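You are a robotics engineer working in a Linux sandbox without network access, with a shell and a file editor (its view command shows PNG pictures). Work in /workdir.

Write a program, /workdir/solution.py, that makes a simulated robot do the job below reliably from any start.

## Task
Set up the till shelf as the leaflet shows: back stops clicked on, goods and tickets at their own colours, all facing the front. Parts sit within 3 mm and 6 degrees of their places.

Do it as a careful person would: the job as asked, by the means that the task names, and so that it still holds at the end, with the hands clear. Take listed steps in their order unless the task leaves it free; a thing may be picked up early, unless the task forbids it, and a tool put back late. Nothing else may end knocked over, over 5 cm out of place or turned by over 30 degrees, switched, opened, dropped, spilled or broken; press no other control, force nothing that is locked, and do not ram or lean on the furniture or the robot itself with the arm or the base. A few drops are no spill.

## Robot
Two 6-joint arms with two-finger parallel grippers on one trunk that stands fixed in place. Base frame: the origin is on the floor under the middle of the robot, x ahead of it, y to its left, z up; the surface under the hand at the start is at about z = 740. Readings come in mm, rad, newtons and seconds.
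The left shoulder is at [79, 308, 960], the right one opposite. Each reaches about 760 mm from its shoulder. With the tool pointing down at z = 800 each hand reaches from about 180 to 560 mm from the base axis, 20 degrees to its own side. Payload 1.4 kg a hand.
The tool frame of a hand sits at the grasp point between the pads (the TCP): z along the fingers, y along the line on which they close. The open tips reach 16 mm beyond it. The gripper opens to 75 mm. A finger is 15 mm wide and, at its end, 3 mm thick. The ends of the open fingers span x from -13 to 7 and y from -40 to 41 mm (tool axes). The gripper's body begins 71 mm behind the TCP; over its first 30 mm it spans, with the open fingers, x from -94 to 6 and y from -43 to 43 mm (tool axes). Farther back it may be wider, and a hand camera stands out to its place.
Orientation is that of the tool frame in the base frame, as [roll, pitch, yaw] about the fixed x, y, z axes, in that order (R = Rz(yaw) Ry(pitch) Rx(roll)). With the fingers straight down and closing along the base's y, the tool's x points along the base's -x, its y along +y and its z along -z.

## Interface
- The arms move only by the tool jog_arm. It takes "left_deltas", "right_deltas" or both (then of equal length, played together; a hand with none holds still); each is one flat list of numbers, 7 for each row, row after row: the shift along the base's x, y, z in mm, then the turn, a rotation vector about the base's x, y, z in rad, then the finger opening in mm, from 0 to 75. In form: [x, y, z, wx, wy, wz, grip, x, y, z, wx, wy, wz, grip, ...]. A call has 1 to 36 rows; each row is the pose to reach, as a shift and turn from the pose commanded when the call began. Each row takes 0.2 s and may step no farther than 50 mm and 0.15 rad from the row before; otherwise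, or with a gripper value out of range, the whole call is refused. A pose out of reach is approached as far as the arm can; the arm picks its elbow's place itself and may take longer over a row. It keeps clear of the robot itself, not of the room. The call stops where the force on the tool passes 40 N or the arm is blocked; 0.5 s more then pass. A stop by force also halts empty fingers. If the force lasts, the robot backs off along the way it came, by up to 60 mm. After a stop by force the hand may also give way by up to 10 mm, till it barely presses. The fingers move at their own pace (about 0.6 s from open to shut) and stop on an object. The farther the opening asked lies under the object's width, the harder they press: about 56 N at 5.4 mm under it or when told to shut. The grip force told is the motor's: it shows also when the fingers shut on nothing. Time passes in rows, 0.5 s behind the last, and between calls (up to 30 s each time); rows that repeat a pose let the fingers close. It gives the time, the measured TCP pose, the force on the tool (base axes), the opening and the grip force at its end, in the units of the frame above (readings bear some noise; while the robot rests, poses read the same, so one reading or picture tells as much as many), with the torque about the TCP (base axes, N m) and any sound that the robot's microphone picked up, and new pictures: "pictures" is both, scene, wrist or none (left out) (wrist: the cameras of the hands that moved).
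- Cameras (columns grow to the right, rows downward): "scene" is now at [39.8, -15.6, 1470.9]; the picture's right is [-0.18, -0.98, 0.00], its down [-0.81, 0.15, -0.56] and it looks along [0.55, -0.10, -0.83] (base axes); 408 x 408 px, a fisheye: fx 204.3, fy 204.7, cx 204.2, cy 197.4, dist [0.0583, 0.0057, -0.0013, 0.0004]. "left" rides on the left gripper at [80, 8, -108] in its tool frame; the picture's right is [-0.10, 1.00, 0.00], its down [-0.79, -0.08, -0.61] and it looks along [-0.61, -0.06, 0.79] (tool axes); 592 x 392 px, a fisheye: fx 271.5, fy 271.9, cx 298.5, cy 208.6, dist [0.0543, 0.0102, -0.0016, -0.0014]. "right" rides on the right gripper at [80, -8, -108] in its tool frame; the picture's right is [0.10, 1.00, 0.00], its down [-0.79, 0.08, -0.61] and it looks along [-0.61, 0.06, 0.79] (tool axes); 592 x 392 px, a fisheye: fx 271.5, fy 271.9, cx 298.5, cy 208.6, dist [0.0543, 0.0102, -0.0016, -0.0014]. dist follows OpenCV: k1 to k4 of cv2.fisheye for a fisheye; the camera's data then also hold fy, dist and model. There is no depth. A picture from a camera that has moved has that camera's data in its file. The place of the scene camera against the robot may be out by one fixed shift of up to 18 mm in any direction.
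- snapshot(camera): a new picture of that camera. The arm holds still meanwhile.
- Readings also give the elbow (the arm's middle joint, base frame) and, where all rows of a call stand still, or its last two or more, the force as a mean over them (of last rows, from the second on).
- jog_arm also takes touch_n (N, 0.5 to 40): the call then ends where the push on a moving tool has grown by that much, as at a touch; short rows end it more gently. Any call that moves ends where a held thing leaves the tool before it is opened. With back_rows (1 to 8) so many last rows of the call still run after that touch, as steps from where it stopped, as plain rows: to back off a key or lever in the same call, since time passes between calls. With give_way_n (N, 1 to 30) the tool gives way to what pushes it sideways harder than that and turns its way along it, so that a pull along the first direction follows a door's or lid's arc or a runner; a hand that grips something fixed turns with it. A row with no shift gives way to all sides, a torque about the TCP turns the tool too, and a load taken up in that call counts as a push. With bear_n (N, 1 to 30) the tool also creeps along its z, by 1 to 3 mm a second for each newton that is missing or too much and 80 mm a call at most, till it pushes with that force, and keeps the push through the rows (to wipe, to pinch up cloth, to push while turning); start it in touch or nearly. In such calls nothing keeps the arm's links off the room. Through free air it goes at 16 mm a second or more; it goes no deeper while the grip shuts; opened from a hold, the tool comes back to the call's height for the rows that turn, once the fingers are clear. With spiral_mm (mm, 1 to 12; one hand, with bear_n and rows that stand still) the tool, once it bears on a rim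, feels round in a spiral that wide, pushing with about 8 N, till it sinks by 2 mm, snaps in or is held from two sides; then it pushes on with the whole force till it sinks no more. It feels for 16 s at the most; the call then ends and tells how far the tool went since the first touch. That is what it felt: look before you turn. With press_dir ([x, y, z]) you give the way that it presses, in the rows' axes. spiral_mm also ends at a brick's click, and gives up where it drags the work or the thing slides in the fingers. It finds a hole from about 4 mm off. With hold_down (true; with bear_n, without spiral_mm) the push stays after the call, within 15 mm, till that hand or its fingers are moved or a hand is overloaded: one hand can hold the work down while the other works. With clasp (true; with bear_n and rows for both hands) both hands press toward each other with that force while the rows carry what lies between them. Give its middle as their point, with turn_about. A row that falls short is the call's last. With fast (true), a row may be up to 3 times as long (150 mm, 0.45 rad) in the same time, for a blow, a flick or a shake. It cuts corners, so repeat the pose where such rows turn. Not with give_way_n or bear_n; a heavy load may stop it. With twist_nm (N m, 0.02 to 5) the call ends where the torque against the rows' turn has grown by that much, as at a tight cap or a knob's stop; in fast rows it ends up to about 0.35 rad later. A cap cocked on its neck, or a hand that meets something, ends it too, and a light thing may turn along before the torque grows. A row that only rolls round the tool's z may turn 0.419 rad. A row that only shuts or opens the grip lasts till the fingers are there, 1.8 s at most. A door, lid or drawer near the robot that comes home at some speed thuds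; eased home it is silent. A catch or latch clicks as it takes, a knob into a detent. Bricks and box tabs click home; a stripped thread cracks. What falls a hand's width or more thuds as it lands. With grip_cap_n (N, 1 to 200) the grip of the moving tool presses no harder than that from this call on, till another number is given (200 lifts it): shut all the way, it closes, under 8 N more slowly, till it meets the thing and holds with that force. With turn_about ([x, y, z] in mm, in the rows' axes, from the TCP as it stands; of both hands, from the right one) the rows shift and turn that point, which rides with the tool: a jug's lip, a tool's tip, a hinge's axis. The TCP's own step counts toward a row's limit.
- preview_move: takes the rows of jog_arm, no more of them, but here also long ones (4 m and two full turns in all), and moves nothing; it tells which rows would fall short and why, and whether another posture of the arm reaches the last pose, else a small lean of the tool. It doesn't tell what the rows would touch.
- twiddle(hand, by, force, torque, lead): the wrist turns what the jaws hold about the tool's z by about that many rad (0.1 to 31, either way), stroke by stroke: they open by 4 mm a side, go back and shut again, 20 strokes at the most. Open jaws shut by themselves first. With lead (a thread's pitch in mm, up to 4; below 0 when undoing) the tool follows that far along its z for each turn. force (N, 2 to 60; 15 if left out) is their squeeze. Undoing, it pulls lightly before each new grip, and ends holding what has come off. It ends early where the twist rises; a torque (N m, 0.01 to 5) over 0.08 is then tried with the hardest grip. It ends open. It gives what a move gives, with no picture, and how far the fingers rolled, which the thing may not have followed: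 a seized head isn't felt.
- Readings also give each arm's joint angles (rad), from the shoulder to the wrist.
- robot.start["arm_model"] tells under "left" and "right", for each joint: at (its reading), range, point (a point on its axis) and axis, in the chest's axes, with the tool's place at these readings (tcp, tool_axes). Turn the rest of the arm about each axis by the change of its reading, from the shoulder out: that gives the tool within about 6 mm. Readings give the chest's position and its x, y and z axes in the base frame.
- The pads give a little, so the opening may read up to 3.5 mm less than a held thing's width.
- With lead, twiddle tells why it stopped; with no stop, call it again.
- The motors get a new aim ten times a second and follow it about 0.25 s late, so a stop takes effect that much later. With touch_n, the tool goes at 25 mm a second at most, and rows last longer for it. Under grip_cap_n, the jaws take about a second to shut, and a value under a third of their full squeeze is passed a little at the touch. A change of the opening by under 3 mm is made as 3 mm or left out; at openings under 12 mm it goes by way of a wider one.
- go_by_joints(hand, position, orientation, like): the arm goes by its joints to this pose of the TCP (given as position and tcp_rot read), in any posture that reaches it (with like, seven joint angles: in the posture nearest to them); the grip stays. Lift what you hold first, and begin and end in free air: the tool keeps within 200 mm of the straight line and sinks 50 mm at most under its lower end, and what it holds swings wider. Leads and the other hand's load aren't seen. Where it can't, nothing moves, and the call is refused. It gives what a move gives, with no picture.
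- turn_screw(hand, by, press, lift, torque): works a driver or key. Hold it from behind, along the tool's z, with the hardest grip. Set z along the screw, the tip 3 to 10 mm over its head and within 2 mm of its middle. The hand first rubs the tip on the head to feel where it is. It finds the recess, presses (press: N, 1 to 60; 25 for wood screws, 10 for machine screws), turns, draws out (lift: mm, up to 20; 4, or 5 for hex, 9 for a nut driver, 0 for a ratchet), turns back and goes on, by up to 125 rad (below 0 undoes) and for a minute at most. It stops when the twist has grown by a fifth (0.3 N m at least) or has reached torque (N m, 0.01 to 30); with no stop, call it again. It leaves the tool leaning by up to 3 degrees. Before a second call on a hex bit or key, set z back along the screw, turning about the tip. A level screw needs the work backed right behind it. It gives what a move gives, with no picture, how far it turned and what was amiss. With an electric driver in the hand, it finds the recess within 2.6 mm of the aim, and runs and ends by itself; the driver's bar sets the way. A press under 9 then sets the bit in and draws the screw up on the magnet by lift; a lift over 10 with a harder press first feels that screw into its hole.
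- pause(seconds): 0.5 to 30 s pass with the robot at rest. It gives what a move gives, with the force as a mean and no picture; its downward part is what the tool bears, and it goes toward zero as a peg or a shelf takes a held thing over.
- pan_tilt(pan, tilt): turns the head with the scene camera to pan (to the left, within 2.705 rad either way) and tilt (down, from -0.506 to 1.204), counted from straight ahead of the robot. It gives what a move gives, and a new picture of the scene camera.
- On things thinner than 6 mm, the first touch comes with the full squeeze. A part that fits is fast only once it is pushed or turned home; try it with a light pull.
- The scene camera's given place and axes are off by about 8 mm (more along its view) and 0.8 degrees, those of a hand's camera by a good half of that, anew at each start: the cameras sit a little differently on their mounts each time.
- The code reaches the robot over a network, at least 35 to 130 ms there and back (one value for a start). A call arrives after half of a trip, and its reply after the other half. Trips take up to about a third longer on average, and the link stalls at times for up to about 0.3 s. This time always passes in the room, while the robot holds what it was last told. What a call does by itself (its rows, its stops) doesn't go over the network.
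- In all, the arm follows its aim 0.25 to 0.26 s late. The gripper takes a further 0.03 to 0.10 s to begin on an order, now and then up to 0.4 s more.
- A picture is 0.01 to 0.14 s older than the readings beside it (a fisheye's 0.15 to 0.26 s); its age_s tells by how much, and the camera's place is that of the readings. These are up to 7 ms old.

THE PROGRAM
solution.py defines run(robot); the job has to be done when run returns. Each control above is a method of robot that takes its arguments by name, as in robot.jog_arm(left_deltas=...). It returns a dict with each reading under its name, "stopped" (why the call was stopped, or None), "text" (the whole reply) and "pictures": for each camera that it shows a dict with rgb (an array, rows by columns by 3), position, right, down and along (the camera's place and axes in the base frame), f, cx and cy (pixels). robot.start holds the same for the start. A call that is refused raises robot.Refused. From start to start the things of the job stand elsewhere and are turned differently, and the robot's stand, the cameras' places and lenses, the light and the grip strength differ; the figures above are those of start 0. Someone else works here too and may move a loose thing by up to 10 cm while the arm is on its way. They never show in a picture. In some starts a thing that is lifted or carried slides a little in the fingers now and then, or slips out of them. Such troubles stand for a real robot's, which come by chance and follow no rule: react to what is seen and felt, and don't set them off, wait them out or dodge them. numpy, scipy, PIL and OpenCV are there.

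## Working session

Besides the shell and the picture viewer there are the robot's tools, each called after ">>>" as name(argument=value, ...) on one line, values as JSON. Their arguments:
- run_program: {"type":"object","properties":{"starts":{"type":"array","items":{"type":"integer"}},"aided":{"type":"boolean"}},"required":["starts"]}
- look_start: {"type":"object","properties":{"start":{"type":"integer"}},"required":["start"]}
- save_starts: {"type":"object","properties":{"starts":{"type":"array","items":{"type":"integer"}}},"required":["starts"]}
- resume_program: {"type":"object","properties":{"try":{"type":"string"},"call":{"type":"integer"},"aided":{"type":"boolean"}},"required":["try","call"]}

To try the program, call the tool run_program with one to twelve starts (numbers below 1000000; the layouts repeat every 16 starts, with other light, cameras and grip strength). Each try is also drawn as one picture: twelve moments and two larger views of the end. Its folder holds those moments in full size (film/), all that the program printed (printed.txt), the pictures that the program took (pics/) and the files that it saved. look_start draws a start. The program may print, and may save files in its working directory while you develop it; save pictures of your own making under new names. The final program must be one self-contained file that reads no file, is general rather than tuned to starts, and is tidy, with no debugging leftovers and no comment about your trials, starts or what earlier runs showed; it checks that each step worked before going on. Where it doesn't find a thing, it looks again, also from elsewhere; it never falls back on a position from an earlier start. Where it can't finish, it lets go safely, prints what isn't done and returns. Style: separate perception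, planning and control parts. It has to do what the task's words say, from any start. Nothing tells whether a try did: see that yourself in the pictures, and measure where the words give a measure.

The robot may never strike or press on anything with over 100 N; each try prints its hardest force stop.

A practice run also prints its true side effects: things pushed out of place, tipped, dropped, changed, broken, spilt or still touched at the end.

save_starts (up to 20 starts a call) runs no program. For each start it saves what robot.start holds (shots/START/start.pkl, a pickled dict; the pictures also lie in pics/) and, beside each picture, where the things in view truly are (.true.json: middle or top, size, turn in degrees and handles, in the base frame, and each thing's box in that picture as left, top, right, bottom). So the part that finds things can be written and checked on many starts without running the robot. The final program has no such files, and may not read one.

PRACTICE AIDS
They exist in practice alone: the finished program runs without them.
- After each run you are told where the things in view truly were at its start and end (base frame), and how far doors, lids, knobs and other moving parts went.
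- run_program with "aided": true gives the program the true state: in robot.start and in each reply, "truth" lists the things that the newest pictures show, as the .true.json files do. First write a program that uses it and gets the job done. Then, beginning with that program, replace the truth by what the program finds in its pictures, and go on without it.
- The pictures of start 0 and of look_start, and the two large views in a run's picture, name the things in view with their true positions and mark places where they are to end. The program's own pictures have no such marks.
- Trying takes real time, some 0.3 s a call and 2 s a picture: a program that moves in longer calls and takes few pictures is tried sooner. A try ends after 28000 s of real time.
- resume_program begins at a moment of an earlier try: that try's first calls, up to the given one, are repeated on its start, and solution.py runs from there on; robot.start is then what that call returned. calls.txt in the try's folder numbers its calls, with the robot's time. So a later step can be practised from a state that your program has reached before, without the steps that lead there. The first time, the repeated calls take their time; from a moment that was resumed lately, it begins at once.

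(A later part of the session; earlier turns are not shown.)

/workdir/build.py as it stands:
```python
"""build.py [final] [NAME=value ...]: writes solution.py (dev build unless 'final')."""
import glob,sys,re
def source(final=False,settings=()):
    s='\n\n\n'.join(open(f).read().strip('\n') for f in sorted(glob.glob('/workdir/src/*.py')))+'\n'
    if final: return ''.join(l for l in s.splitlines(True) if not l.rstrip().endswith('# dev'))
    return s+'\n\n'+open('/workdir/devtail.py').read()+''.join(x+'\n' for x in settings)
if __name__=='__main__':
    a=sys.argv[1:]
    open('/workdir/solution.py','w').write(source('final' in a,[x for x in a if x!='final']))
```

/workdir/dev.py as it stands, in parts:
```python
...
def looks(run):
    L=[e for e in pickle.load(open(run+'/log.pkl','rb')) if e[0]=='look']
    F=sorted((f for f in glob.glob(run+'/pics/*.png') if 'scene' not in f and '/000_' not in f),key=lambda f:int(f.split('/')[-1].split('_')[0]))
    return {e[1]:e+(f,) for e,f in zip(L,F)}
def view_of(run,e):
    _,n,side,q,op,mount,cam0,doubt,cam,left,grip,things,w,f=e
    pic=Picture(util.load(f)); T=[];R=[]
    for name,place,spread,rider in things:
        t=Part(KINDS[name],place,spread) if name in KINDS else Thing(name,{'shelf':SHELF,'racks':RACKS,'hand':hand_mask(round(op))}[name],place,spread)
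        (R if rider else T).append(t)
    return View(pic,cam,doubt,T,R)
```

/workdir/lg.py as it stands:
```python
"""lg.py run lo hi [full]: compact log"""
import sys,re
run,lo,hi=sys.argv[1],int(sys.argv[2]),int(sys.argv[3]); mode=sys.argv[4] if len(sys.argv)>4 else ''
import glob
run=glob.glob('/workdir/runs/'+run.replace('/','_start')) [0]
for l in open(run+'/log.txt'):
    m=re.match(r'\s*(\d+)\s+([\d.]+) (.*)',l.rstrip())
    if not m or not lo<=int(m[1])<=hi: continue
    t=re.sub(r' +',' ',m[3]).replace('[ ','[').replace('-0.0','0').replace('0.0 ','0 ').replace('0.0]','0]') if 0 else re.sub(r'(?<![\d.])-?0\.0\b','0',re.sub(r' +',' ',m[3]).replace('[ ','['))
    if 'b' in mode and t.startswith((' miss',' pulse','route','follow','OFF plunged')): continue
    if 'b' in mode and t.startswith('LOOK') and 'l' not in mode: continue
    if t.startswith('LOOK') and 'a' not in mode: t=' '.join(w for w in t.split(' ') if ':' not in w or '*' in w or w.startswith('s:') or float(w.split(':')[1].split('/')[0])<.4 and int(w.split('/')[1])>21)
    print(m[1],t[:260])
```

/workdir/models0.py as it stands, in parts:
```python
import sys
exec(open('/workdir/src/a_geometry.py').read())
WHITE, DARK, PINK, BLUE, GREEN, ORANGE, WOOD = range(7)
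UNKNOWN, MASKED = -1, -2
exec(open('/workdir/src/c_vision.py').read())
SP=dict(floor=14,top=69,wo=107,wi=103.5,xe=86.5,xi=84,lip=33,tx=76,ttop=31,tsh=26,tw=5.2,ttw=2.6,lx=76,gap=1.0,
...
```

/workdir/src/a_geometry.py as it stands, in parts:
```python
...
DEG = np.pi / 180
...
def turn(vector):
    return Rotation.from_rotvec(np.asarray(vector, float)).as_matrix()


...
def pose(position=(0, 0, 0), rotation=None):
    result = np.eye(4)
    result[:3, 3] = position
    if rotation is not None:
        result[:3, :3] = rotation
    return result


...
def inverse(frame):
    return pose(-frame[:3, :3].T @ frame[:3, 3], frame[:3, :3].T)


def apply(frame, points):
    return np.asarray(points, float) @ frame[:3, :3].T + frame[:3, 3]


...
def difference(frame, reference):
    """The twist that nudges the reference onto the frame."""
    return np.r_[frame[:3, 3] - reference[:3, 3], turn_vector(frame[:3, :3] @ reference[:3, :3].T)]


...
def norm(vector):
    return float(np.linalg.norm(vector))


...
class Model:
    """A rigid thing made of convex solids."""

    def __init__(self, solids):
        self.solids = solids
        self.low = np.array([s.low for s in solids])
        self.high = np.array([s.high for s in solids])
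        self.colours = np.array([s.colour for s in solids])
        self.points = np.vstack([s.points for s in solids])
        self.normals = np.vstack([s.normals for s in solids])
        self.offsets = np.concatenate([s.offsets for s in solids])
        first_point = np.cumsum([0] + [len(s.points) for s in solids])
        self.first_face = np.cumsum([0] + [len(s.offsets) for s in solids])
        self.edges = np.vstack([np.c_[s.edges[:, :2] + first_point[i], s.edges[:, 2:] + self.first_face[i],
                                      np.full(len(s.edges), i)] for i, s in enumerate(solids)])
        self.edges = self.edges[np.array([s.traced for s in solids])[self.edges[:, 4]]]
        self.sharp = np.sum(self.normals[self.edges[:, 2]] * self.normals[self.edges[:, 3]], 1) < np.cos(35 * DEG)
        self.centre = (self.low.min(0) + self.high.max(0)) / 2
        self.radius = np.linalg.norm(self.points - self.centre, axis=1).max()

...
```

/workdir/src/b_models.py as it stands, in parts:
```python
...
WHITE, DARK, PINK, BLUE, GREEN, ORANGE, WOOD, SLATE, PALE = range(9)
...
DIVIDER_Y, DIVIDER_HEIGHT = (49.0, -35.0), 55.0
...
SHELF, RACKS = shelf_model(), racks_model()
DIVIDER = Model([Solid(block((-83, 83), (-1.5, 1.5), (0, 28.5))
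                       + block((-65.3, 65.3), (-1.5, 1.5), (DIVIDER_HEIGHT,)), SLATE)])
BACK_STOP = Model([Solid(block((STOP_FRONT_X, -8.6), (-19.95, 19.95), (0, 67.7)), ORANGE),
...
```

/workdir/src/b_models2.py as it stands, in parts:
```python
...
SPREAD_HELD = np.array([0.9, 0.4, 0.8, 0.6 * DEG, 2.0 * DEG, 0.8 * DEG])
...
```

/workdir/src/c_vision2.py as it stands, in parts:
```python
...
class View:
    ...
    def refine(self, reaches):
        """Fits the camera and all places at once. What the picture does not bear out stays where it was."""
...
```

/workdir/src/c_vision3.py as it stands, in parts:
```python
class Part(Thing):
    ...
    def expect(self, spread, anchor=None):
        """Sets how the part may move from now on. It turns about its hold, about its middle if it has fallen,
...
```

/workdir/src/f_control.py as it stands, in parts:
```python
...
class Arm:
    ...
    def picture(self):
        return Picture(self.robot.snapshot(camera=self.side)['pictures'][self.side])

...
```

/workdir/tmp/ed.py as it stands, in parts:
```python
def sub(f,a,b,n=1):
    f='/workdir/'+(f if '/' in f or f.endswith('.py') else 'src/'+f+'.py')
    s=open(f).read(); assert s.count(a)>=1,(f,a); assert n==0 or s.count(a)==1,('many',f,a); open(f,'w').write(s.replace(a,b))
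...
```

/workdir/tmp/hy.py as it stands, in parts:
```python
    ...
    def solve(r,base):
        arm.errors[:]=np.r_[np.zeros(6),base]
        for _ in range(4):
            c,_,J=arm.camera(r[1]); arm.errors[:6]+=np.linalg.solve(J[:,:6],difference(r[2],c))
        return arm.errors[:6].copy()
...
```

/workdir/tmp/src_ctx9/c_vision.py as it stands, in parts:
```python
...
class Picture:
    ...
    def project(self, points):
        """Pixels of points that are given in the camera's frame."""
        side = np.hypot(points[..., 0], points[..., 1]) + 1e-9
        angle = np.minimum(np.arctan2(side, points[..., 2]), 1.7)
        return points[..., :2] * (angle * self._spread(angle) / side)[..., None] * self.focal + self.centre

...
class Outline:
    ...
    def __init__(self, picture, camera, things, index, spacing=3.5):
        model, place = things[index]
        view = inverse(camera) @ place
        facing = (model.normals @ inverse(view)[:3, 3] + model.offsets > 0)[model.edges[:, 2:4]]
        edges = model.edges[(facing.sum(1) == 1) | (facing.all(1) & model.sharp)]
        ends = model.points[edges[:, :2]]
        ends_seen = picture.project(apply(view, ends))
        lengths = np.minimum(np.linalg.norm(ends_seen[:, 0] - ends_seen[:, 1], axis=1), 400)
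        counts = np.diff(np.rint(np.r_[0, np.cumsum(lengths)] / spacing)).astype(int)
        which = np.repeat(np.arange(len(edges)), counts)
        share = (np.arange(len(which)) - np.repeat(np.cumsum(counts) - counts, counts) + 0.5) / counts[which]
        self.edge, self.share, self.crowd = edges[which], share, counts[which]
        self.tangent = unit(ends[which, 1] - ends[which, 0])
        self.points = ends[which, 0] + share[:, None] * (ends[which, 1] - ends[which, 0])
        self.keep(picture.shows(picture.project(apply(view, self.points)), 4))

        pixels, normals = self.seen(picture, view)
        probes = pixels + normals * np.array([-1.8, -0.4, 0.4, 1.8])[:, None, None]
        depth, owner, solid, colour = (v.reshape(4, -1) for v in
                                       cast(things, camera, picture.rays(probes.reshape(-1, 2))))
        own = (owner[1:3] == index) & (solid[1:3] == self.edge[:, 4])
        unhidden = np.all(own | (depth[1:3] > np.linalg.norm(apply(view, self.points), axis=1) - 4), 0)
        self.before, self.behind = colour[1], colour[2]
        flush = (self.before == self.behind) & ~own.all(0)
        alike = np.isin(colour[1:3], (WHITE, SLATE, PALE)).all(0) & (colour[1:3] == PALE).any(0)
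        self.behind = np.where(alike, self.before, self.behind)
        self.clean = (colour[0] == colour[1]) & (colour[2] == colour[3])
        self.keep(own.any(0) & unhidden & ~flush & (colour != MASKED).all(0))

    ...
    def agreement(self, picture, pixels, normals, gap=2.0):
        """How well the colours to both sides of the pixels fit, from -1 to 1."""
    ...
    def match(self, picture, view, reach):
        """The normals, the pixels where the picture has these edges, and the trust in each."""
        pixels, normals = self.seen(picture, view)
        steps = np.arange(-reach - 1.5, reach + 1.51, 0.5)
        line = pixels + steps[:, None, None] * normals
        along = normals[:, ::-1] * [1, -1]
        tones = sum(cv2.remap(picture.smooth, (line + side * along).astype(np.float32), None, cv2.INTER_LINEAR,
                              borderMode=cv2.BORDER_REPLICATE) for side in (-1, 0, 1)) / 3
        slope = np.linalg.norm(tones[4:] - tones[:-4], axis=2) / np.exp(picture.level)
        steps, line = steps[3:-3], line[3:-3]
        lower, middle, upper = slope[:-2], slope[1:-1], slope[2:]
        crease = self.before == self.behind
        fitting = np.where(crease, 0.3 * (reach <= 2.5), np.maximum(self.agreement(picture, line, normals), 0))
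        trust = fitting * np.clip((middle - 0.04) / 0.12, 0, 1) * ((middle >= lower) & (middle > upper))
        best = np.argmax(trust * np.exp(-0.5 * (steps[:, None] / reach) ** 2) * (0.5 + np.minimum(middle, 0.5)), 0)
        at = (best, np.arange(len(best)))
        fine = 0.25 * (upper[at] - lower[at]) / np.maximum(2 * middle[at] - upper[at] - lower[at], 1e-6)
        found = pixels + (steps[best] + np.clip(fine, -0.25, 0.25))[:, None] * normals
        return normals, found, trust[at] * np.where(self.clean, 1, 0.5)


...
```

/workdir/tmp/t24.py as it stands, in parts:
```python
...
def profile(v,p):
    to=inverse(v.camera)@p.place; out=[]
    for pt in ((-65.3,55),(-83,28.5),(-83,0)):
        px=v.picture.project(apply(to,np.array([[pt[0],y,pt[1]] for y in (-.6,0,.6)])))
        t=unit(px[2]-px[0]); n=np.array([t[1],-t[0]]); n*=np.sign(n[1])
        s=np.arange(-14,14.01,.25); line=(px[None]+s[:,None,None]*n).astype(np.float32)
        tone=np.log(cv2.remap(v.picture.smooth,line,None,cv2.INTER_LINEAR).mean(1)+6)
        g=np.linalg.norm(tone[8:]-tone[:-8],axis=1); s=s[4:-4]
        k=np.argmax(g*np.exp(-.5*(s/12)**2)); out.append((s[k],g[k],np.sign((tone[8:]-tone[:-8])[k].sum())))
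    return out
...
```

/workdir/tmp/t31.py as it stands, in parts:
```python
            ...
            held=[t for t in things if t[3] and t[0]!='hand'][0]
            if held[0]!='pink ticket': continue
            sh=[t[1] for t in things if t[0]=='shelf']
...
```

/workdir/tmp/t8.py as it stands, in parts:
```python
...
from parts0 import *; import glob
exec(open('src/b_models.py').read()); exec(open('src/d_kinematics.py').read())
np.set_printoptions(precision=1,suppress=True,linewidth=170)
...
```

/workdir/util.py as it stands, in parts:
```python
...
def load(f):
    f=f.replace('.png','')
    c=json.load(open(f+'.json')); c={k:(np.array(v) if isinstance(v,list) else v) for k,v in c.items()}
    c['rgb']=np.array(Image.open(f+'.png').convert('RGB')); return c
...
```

View /workdir/tmp/a.png

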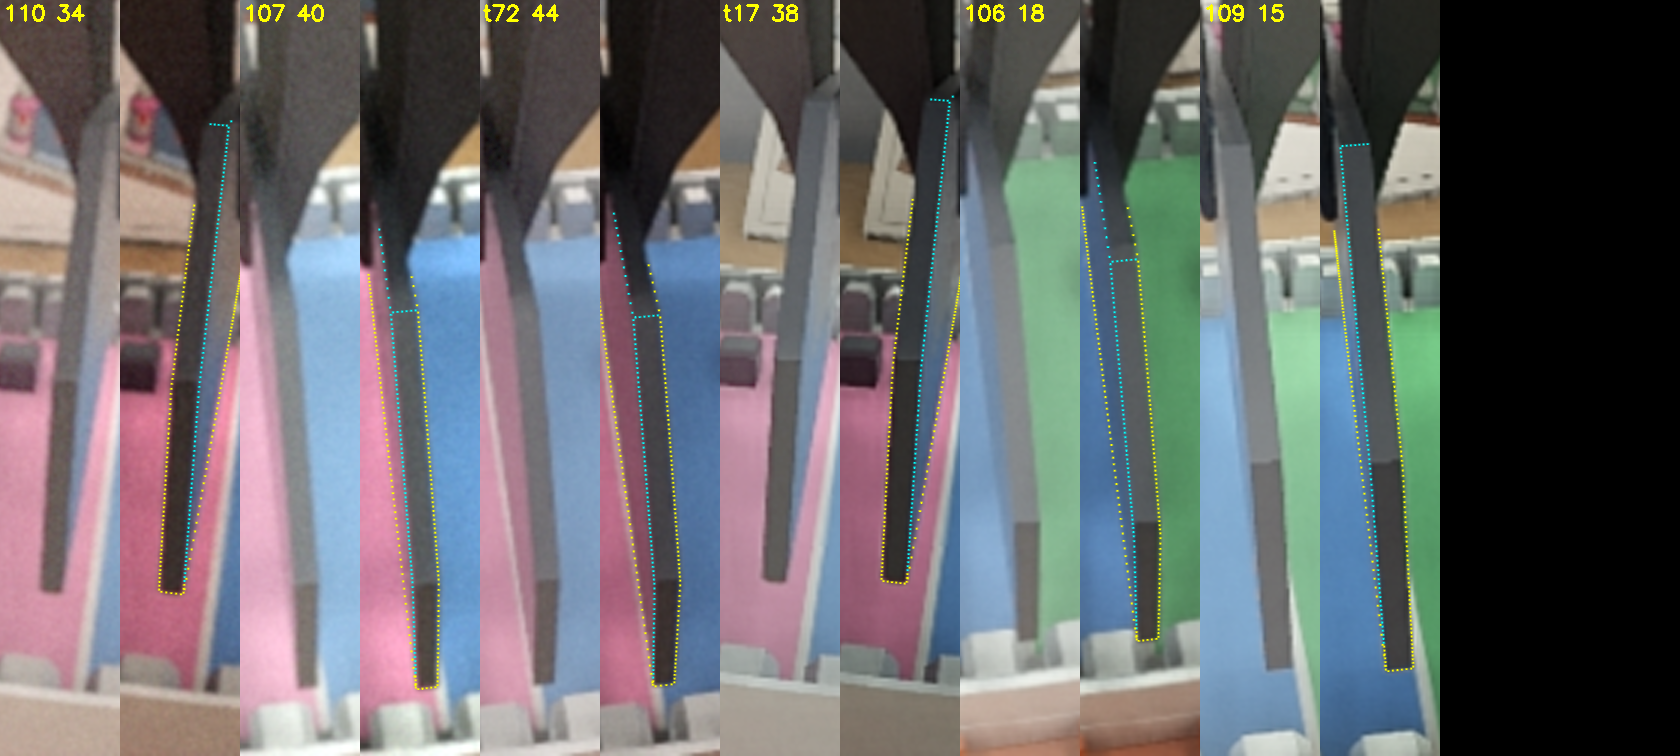

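```bash
cd /workdir && cp -r src tmp/src_ctx12a && python - <<'E'
import sys; sys.path.insert(0,'tmp')
from ed import *
sub('src/a_geometry.py','''    """A rigid thing made of convex solids."""

    def __init__(self, solids):''','''    """A rigid thing made of convex solids. Its mark is the middle of a crease that shows clearly and tells much."""

    def __init__(self, solids, mark=(0, 0, np.inf)):''')
sub('src/a_geometry.py','''        self.centre = (self.low''','''        self.marked = np.linalg.norm(self.points[self.edges[:, :2]].mean(1) - mark, axis=1) < 0.1
        self.centre = (self.low''')
sub('src/b_models.py','''(DIVIDER_HEIGHT,)), SLATE)])''','''(DIVIDER_HEIGHT,)), SLATE)], mark=(-83, 0, 28.5))''')
sub('src/c_vision.py','''        edges = model.edges[(facing.sum(1) == 1) | (facing.all(1) & model.sharp)]
''','''        shown = (facing.sum(1) == 1) | (facing.all(1) & (model.sharp | model.marked))
        edges = model.edges[shown]
''')
sub('src/c_vision.py','''        self.edge, self.share, self.crowd = edges[which], share, counts[which]
''','''        self.edge, self.crowd = edges[which], counts[which]
        self.marked = (model.marked[shown] & (lengths > 4.5))[which]
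''')
sub('src/c_vision.py','''        fitting = np.where(crease, 0.3 * (reach <= 2.5), np.maximum(self.agreement(picture, line, normals), 0))
''','''        fitting = np.where(crease, np.where(self.marked, 3.0, 0.3 * (reach <= 2.5)),
                           np.maximum(self.agreement(picture, line, normals), 0))
''')
E
grep -n "\.share" src/*.py dev*.py; python - <<'E'
import sys; sys.path.insert(0,'/workdir'); sys.path.insert(0,'/workdir/tmp')
from dev import *
np.set_printoptions(precision=2)
print(DIVIDER.marked.sum())
data=pickle.load(open('tmp/rim.pkl','rb')); X=[];Y=[]
pts=np.array([(-65.3,0,55),(-83,0,28.5),(-83,0,0)])
for run,s in data:
    n,_,a=s[0]
    if abs(a[0][0])<.6 and a[0][1]>.2 and abs(a[2][0])<1.1:
        v=view_of(run,looks(run)[n]); p=[t for t in v.riders if t.name=='divider'][0]
        to=inverse(v.camera)@p.place; f=lambda P: v.picture.project(apply(to@P,pts))[:,1]
        sx,sz=f(pose((1,0,0)))-f(pose()),f(pose((0,0,1)))-f(pose()); H=pose((-22,0,41)); sp=f(H@pose(rotation=turn((0,DEG,0)))@inverse(H))-f(pose())
        r=np.array([x[0] for x in a]); c=np.linalg.solve(np.c_[sx,sp][[0,2]],r[[0,2]])
        X.append([sx[1],sz[1]]); Y.append(r[1]-c@[sx[1],sp[1]])
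X=np.array(X);Y=np.array(Y); print(len(Y)); z=Y/X[:,1]; o=np.argsort(X[:,1]); print(np.c_[X[o,1],z[o]].T); print(np.median(z))
E
```

```text
1
37
[[1.24 1.26 1.28 1.28 1.34 1.37 1.54 1.56 1.57 1.60 1.66 1.68 1.78 1.80 1.83 1.83 1.84 1.89 1.94 2.20 2.32 2.32 2.38 2.42 2.44 2.49 2.50 2.50 2.52 2.53 2.58 2.58 2.67
  2.72 2.81 2.87 2.92]
 [0.28 0.51 0.59 0.64 0.78 0.12 0.40 0.41 0.71 0.83 0.60 0.41 0.36 0.53 0.70 0.80 0.74 0.55 0.75 0.61 0.39 0.60 0.62 0.37 0.62 0.65 0.58 0.68 0.60 0.52 0.39 0.57 0.75
  0.77 0.93 0.68 0.64]]
0.6033307496268613
```

```bash
cd /workdir && sed -i 's/(-1.5, 1.5), (0, 28.5))/(-1.5, 1.5), (0, 29.1))/; s/mark=(-83, 0, 28.5)/mark=(-83, 0, 29.1)/' src/b_models.py && sed -i 's/(-83,28.5)/(-83,29.1)/' tmp/t24.py && cat > tmp/t27.py <<'E'
import sys; sys.path.insert(0,'/workdir'); sys.path.insert(0,'/workdir/tmp')
from dev import *
from t24 import profile
np.set_printoptions(precision=1)
data=pickle.load(open('tmp/rim.pkl','rb')); V=sys.argv[1:] ; out=[]
for run,s in data:
    if V and not any(a in run for a in V): continue
    L=looks(run); anchor=None
    for n,(what,off),_ in s:
        v=view_of(run,L[n]); p=[t for t in v.riders if t.name=='divider'][0]; old=p.place; cam=v.camera
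        for t in v.things:
            if t is not p: t.spread=None
        v.doubt=L[n][9]
        if anchor is None: anchor=grip=inverse(cam)@p.place
        p.place=cam@grip; p.expect(SPREAD_HELD,cam@anchor); v.fitted=[p]; v.doubt=np.eye(6)*1e-10
        v.refine((8,6,4,3,2,1.5)); grip=inverse(v.camera)@p.place
        d=difference(inverse(old)@p.place,pose()); d[3:]/=DEG; r=profile(v,p)
        if V: print(run[5:],n,what,'old',off and np.array(off)[[0,2,4]],'new',off and np.array(off)[[0,2,4]]+d[[0,2,4]],'ABC',np.array([x[0] for x in r]),'sup %.2f'%v.support[p])
        if what=='seated' and abs(off[2])<4: out.append(np.r_[np.array(off)[[0,2,4]],np.array(off)[[0,2,4]]+d[[0,2,4]],r[1][0]])
if out: out=np.array(out); np.set_printoptions(precision=2); print(len(out),'seated x,z,pitch old/new, B res\nmean',out.mean(0),'\nsd',out.std(0),'\nmax',np.abs(out).max(0))
E
python tmp/t27.py 033_start101 033_start106 | cut -c1-150; python tmp/t27.py
```

```text
033_start101 16  old None new None ABC [ 0.0 -0.2 -0.5] sup 0.85
033_start101 18 lined old [ 3.4 25.4 -0.7] new [ 2.1 24.7  0.3] ABC [-0.2 -0.2 -0.8] sup 0.96
033_start101 20 seen old [-0.8 15.6  1.3] new [-2.0 15.0  2.2] ABC [-0.2  0.0 -0.2] sup 0.87
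033_start101 22 seen old [-0.7 15.3  1.4] new [-2.0 14.6  2.5] ABC [-0.2  0.0  0.0] sup 0.88
033_start101 24 seen old [-0.6 15.2  1.5] new [-2.0 14.5  2.6] ABC [-0.2  0.0  0.0] sup 0.87
033_start101 26 lined old [ 1.4 21.2  0.7] new [ 0.3 20.7  1.5] ABC [ 0.0  0.0 -6.8] sup 0.81
033_start101 28 seen old [-1.1 14.7  1.2] new [-2.4 14.2  2.4] ABC [ 0.8  0.0 -1.5] sup 0.89
033_start101 31 seated old [ 1.4 12.9  0.2] new [-0.7 12.1  3.3] ABC [ 0.5  0.0 -2.5] sup 0.84
033_start101 34  old None new None ABC [ 0.5  0.0 -2.8] sup 0.91
033_start101 36 lined old [ 3.6 25.4  0.5] new [ 3.2 25.3  2.6] ABC [ 0.5  0.0 -2.8] sup 0.95
033_start101 38 seen old [-0.7 13.0  1.9] new [-2.2 12.3  4.6] ABC [ 0.2  0.0 -1.2] sup 0.75
033_start101 41 seated old [ 4.0  9.5 -1.1] new [2.3 8.8 1.6] ABC [0.5 0.0 0.8] sup 0.78
033_start101 44  old None new None ABC [ 0.5  0.0 -2.5] sup 0.94
033_start101 46  old None new None ABC [ 0.5  0.0 -2.8] sup 0.88
033_start101 49 lined old [ 3.2 24.3  0.0] new [ 1.4 23.6  2.5] ABC [ 0.8  0.0 -2.5] sup 0.88
033_start101 51 seen old [-1.3 13.1  1.6] new [-3.7 12.1  4.5] ABC [ 0.5 -0.2 -1.5] sup 0.80
033_start101 54 seated old [ 1.7 12.8  0.1] new [-0.3 12.0  3.1] ABC [ 1.2  0.0 -2.5] sup 0.84
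033_start101 57  old None new None ABC [  1.5   0.0 -13.0] sup 0.76
033_start101 61 lined old [ 1.7 24.3  0.1] new [-0.1 23.5  2.9] ABC [ 1.2  0.0 -9.8] sup 0.63
033_start101 63 seen old [-2.3 13.8  1.1] new [-4.0 13.0  3.9] ABC [ 1.2 -0.2 -2.8] sup 0.98
033_start101 65 seated old [-1.7 13.7  0.9] new [-3.3 13.0  3.6] ABC [ 1.5  0.0 -4.0] sup 0.96
033_start101 77  old None new None ABC [-1.2 -8.5  8.5] sup 0.78
033_start101 80 lined old [ 2.4 23.2  0.6] new [ 2.3 23.3  1.4] ABC [-3.2  0.0  7.2] sup 0.92
033_start101 82 seen old [-5.0  6.9  3.1] new [-5.0  7.1  3.4] ABC [ 1.0 -7.8  8.5] sup 0.49
033_start101 85  old None new None ABC [ 8.5 -2.8  8.2] sup 0.85
033_start101 87 lined old [ 2.8 24.1  0.2] new [ 2.5 24.1  1.2] ABC [-5.2 -4.5  7.2] sup 0.92
033_start101 89 seen old [-4.9  7.1  2.7] new [-4.9  7.3  2.9] ABC [-6.0 -7.8  8.5] sup 0.70
033_start101 92  old None new None ABC [-7.0 -8.2  8.2] sup 0.90
033_start101 95 lined old [ 2.6 23.5 -0.0] new [ 2.7 23.7 -0.1] ABC [-5.5 -5.2  7.8] sup 0.90
033_start101 97 seen old [-4.6  8.0  2.4] new [-4.3  8.3  2.2] ABC [11.0 -7.8  8.8] sup 0.64
033_start101 100  old None new None ABC [ 5.2 -8.2  0.0] sup 0.58
033_start101 102 lined old [ 1.1 23.1  0.1] new [ 0.9 23.1  0.5] ABC [  7.0 -11.8  -8.2] sup 0.58
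033_start101 104 seen old [-3.8 10.3  2.2] new [-3.8 10.4  2.5] ABC [  1.8 -10.5   1.0] sup 0.78
033_start101 107  old None new None ABC [  8.2  -6.2 -11.0] sup 0.60
033_start101 110 lined old [ 2.5 25.8 -0.5] new [ 2.2 25.8 -0.1] ABC [ -3.0  -5.0 -12.2] sup 0.61
033_start101 112 seen old [-3.5  9.8  1.9] new [-3.5  9.9  2.2] ABC [-10.8  -1.2   1.2] sup 0.82
033_start101 115  old None new None ABC [  2.5  12.8 -10.0] sup 0.89
033_start101 117  old None new None ABC [ 4.0 -3.0  0.0] sup 0.69
033_start101 120 lined old [ 2.4 26.5 -0.8] new [ 2.1 26.5 -0.3] ABC [ 7.0 -3.8  0.0] sup 0.62
033_start101 122 seen old [-3.2 10.6  1.5] new [-3.2 10.7  1.8] ABC [-3.0  3.0  1.5] sup 0.79
033_start101 125  old None new None ABC [ 6.0 -1.8  0.5] sup 0.74
033_start101 127  old None new None ABC [-3.2 13.0  0.8] sup 0.75
033_start101 129  old None new None ABC [ 10.0 -10.0   0.8] sup 0.73
033_start101 132  old None new None ABC [-3.8 13.0  0.5] sup 0.72
033_start101 134  old None new None ABC [13.0 13.0  0.2] sup 0.72
033_start101 136  old None new None ABC [ 4.0 13.0  0.8] sup 0.72
033_start101 139  old None new None ABC [ 4.0 13.0  0.8] sup 0.72
033_start106 18  old None new None ABC [-1.0 -0.2  0.0] sup 0.90
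033_start106 22 lined old [ 2.3 22.2  0.2] new [ 1.0 21.5  2.5] ABC [ -1.2  -0.2 -11.2] sup 0.98
033_start106 24 seen old [ 2.3 12.6  0.0] new [-1.0 11.1  3.8] ABC [-1.8 -0.2  0.5] sup 0.84
033_start106 27 seated old [ 2.8  8.8 -0.5] new [1.4 8.0 1.7] ABC [ 0.0 -0.2  1.5] sup 0.81
033_start106 30  old None new None ABC [-1.5 -0.2 -0.2] sup 1.00
033_start106 33  old None new None ABC [ -1.0   0.0 -11.0] sup 0.87
033_start106 36 lined old [ 1.3 21.8  0.6] new [-0.1 21.0  2.8] ABC [-0.5  0.0 -8.2] sup 0.88
033_start106 38 seen old [-2.2 12.9  1.7] new [-4.8 11.6  4.9] ABC [-1.0 -0.2 -0.2] sup 0.87
033_start106 41 seated old [-0.5 12.9  0.7] new [-2.7 11.9  3.9] ABC [ 0.0 -0.2 -2.2] sup 0.87
033_start106 44  old None new None ABC [ 0.0 -0.2 -7.5] sup 0.89
033_start106 47 lined old [ 2.5 25.0  0.6] new [ 0.5 24.0  3.9] ABC [-1.2 -0.2 -0.8] sup 0.98
033_start106 49 seen old [-0.9 13.0  1.3] new [-3.8 11.6  4.9] ABC [-0.5 -0.2 -0.8] sup 0.81
033_start106 52 seated old [ 1.7 12.8  0.4] new [-2.1 11.1  5.0] ABC [-0.8 -0.2 -0.2] sup 0.90
033_start106 55  old None new None ABC [  7.0  -0.2 -13.0] sup 0.67
033_start106 58  old None new None ABC [  7.5  -0.2 -11.8] sup 0.59
033_start106 60 lined old [ 3.4 26.3 -0.8] new [-0.3 24.7  3.6] ABC [ 7.8  0.0 -1.2] sup 0.60
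033_start106 62 seen old [-1.2 14.0  0.5] new [-5.8 12.1  6.1] ABC [13.0 -0.2  0.0] sup 0.84
033_start106 64 seated old [-0.8 13.9  0.4] new [-5.2 12.0  5.8] ABC [13.0 -0.2  0.0] sup 0.87
033_start106 78  old None new None ABC [ -7.5 -10.2   9.8] sup 0.79
033_start106 81 lined old [ 3.0 25.0 -0.1] new [ 3.0 25.2 -0.6] ABC [-3.8 -7.0  9.2] sup 0.90
033_start106 83 seen old [-4.8  7.9  2.4] new [-4.7  8.3  0.3] ABC [-10.5  -2.0  12.2] sup 0.64
033_start106 86  old None new None ABC [ 6.0 -5.8  9.5] sup 0.93
033_start106 88  old None new None ABC [ -5.2 -10.2   9.5] sup 0.90
033_start106 90 lined old [ 2.9 23.9 -0.0] new [ 3.1 24.2 -0.5] ABC [ 7.5 -8.8  8.8] sup 0.90
033_start106 92 seen old [-4.8  7.3  2.6] new [-5.0  7.3  2.7] ABC [-4.5 -8.2 10.2] sup 0.66
033_start106 95  old None new None ABC [ -3.8  -8.5 -11.0] sup 0.86
033_start106 99 lined old [ 2.5 23.5 -0.1] new [ 1.9 23.4 -0.2] ABC [-3.0 -9.2  9.2] sup 0.88
033_start106 101 seen old [-4.2  9.4  2.3] new [-4.1  9.9 -0.5] ABC [ 5.2 -0.5 12.2] sup 0.55
033_start106 104  old None new None ABC [  1.0  -9.5 -12.5] sup 0.47
033_start106 107  old None new None ABC [  4.2 -10.0   8.2] sup 0.47
033_start106 110 lined old [ 2.2 23.8 -0.2] new [ 1.9 23.8  0.4] ABC [-0.5 -1.8  8.5] sup 0.47
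033_start106 112 seen old [-4.2  9.0  1.9] new [-4.6  9.0  2.6] ABC [  5.0 -13.0   9.5] sup 0.79
033_start106 115  old None new None ABC [  0.2 -10.0 -12.0] sup 0.41
033_start106 117 lined old [ 2.1 26.9  0.0] new [ 2.0 27.0  0.1] ABC [ 4.8 -8.8  8.8] sup 0.42
033_start106 119 seen old [-4.8  8.9  2.1] new [-5.0  8.9  2.7] ABC [ -4.2 -12.0   9.5] sup 0.78
033_start106 122  old None new None ABC [ -5.8 -11.8   8.5] sup 0.47
033_start106 125 lined old [ 1.7 23.5  0.0] new [ 1.4 23.5  0.6] ABC [  6.5  -4.8 -11.5] sup 0.45
033_start106 127 seen old [-3.6  9.8  1.8] new [-4.0  9.8  2.5] ABC [-4.0  2.2  9.8] sup 0.82
033_start106 130  old None new None ABC [4.2 2.8 9.0] sup 0.54
033_start106 132  old None new None ABC [ -2.8 -13.0   8.8] sup 0.70
033_start106 134  old None new None ABC [-5.2 -5.0  9.0] sup 0.58
033_start106 137  old None new None ABC [  0.2 -13.0   8.2] sup 0.66
68 seated x,z,pitch old/new, B res
mean [ 0.11  0.25  0.12  0.58  0.44 -0.11 -0.08] 
sd [0.54 0.49 0.25 0.51 0.40 0.32 0.18] 
max [1.60 2.30 0.90 1.79 1.99 1.05 0.50]
```

```bash
cd /workdir && python lg.py 033/107 400 930 b | grep -v "^[0-9]* grip 0" | grep "pink ticket\|SETBACK" | grep -v "PLAN\|SETBACK" | sed 's/OFF //; s/pink ticket//' | cut -c1-110 | head -90
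```

```text
604 lined  [1.4 -1.9 17.4] [0.4 -1.5 0.2]
606 seen  [-1.6 0.4 2.9] [1.1 0 0.3]
608 seated  [-0.5 -0.2 1.7] [0.3 0.2 -0.1]
611 left  [0 -0.3 0] [0.1 -1.0 -0.1]
613 left  [0.2 -0.1 0] [0.1 -3.2 -0.3]
627 SOUGHT  [-0.7 0 0] [0 1.7 0] support 0.82 -> 0.94
629 lined  [1.1 -1.0 17.0] [0.6 0.2 0.2]
631 seen  [-1.4 0.5 3.7] [1.3 1.9 0.2]
633 seated  [-0.5 0.1 0.2] [0.1 -0.2 -0.2]
636 left  [0.6 0 0] [0.1 -6.9 -0.2]
649 lined  [1.5 -1.5 18.3] [0.2 -0.4 0.1]
651 seen  [-0.9 0.6 6.3] [0.9 1.0 0.3]
653 seated  [-0.6 0.6 0.9] [0.4 0.2 0]
656 left  [0.1 0.3 0] [0 -1.9 -0.2]
658 left  [0.3 0.5 0] [0.1 -3.9 -0.3]
671 lined  [0.8 -1.3 17.4] [0.1 -0.3 -0.2]
673 seen  [-0.9 0.6 3.5] [0.7 -0.4 -0.3]
675 seated  [-0.8 0.5 0.3] [0.2 -0.1 -0.1]
678 left  [0.1 0.3 0] [0.1 -2.4 -0.3]
692 lined  [1.9 -2.1 18.5] [-0.1 1.1 0.5]
694 seen  [-0.6 0.5 2.9] [0.9 0.7 0.6]
696 seated  [0.2 -0.2 0.2] [0.2 0 -0.2]
699 left  [0.1 -0.2 0] [0.1 -1.2 -0.4]
701 left  [0.2 -0.1 0] [0.1 -2.7 -0.3]
716 lined  [1.2 -1.3 18.3] [-0.2 -0.4 0.1]
718 seen  [-1.0 0.4 5.0] [0.4 1.2 0.1]
720 seated  [0 0.4 1.2] [0 0.4 0]
723 left  [0.4 0.3 0] [0.1 -5.2 -0.1]
735 lined  [0.3 -1.3 16.2] [0 0.5 -0.2]
737 seen  [-1.0 0.5 3.5] [0.8 1.5 0]
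739 seated  [-0.1 0.4 0.1] [0.1 0.1 -0.1]
742 left  [0.6 0.3 0] [0.1 -7.1 -0.2]
760 lined  [1.0 -2.4 18.7] [-0.1 0.6 -0.2]
762 seen  [-1.0 0.4 2.9] [0.9 1.4 -0.1]
764 seated  [0 0.2 0] [0.1 0.2 -0.1]
767 left  [0.6 0.1 0] [0.1 -6.8 -0.1]
786 lined  [1.5 -1.3 18.5] [0 -0.4 0.1]
788 seen  [-0.9 0.4 4.7] [0.7 1.1 0.3]
790 seated  [-0.5 0.5 0.6] [0 0 0]
793 left  [0.1 0.3 0] [0.1 -1.3 -0.2]
795 left  [0.2 0.4 0] [0.1 -2.9 -0.2]
808 lined  [0.6 -1.6 15.6] [-0.4 -0.2 0]
810 seen  [-0.9 0.4 2.2] [0.3 0.9 0]
812 seated  [0 0.4 0.3] [-0.1 -0.2 0.1]
815 left  [0.1 0.3 0] [0 -1.0 -0.1]
817 left  [0.2 0.5 0] [0 -3.0 -0.1]
836 lined  [1.5 -1.0 17.1] [0.1 -0.8 0]
838 seen  [-0.7 0.4 3.9] [0.8 0.9 0]
840 seated  [-0.6 0 1.1] [0 0.4 -0.1]
843 left  [0.4 -0.1 0] [0.1 -5.2 -0.2]
858 lined  [0.3 -2.3 16.8] [-0.3 0.1 0.2]
860 seen  [-0.8 0.4 4.4] [0.5 1.0 0.4]
862 seated  [0 0.5 1.1] [0.2 0.2 0]
865 left  [0.5 0.2 0] [0 -6.0 -0.1]
879 lined  [1.5 -2.5 18.6] [-0.6 1.7 0.2]
881 seen  [-0.6 0.5 3.4] [0.3 1.1 0.3]
883 seated  [-0.4 0.5 1.7] [0.1 0.3 0]
886 left  [0.1 0.4 0] [0.1 -1.7 -0.3]
888 left  [0.2 0.5 0] [0.1 -2.9 -0.3]
900 lined  [0.2 -1.7 15.1] [0.3 -1.5 -0.5]
902 seen  [-1.1 0.4 3.4] [1.0 -0.4 -0.3]
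904 seated  [-0.9 -0.4 0.7] [0.2 0.1 0]
907 left  [0.1 -0.2 0] [0.1 -1.8 -0.2]
909 left  [0.2 -0.1 0] [0.1 -3.1 -0.2]
923 lined  [1.0 -0.9 15.8] [0.6 -0.3 0.3]
```

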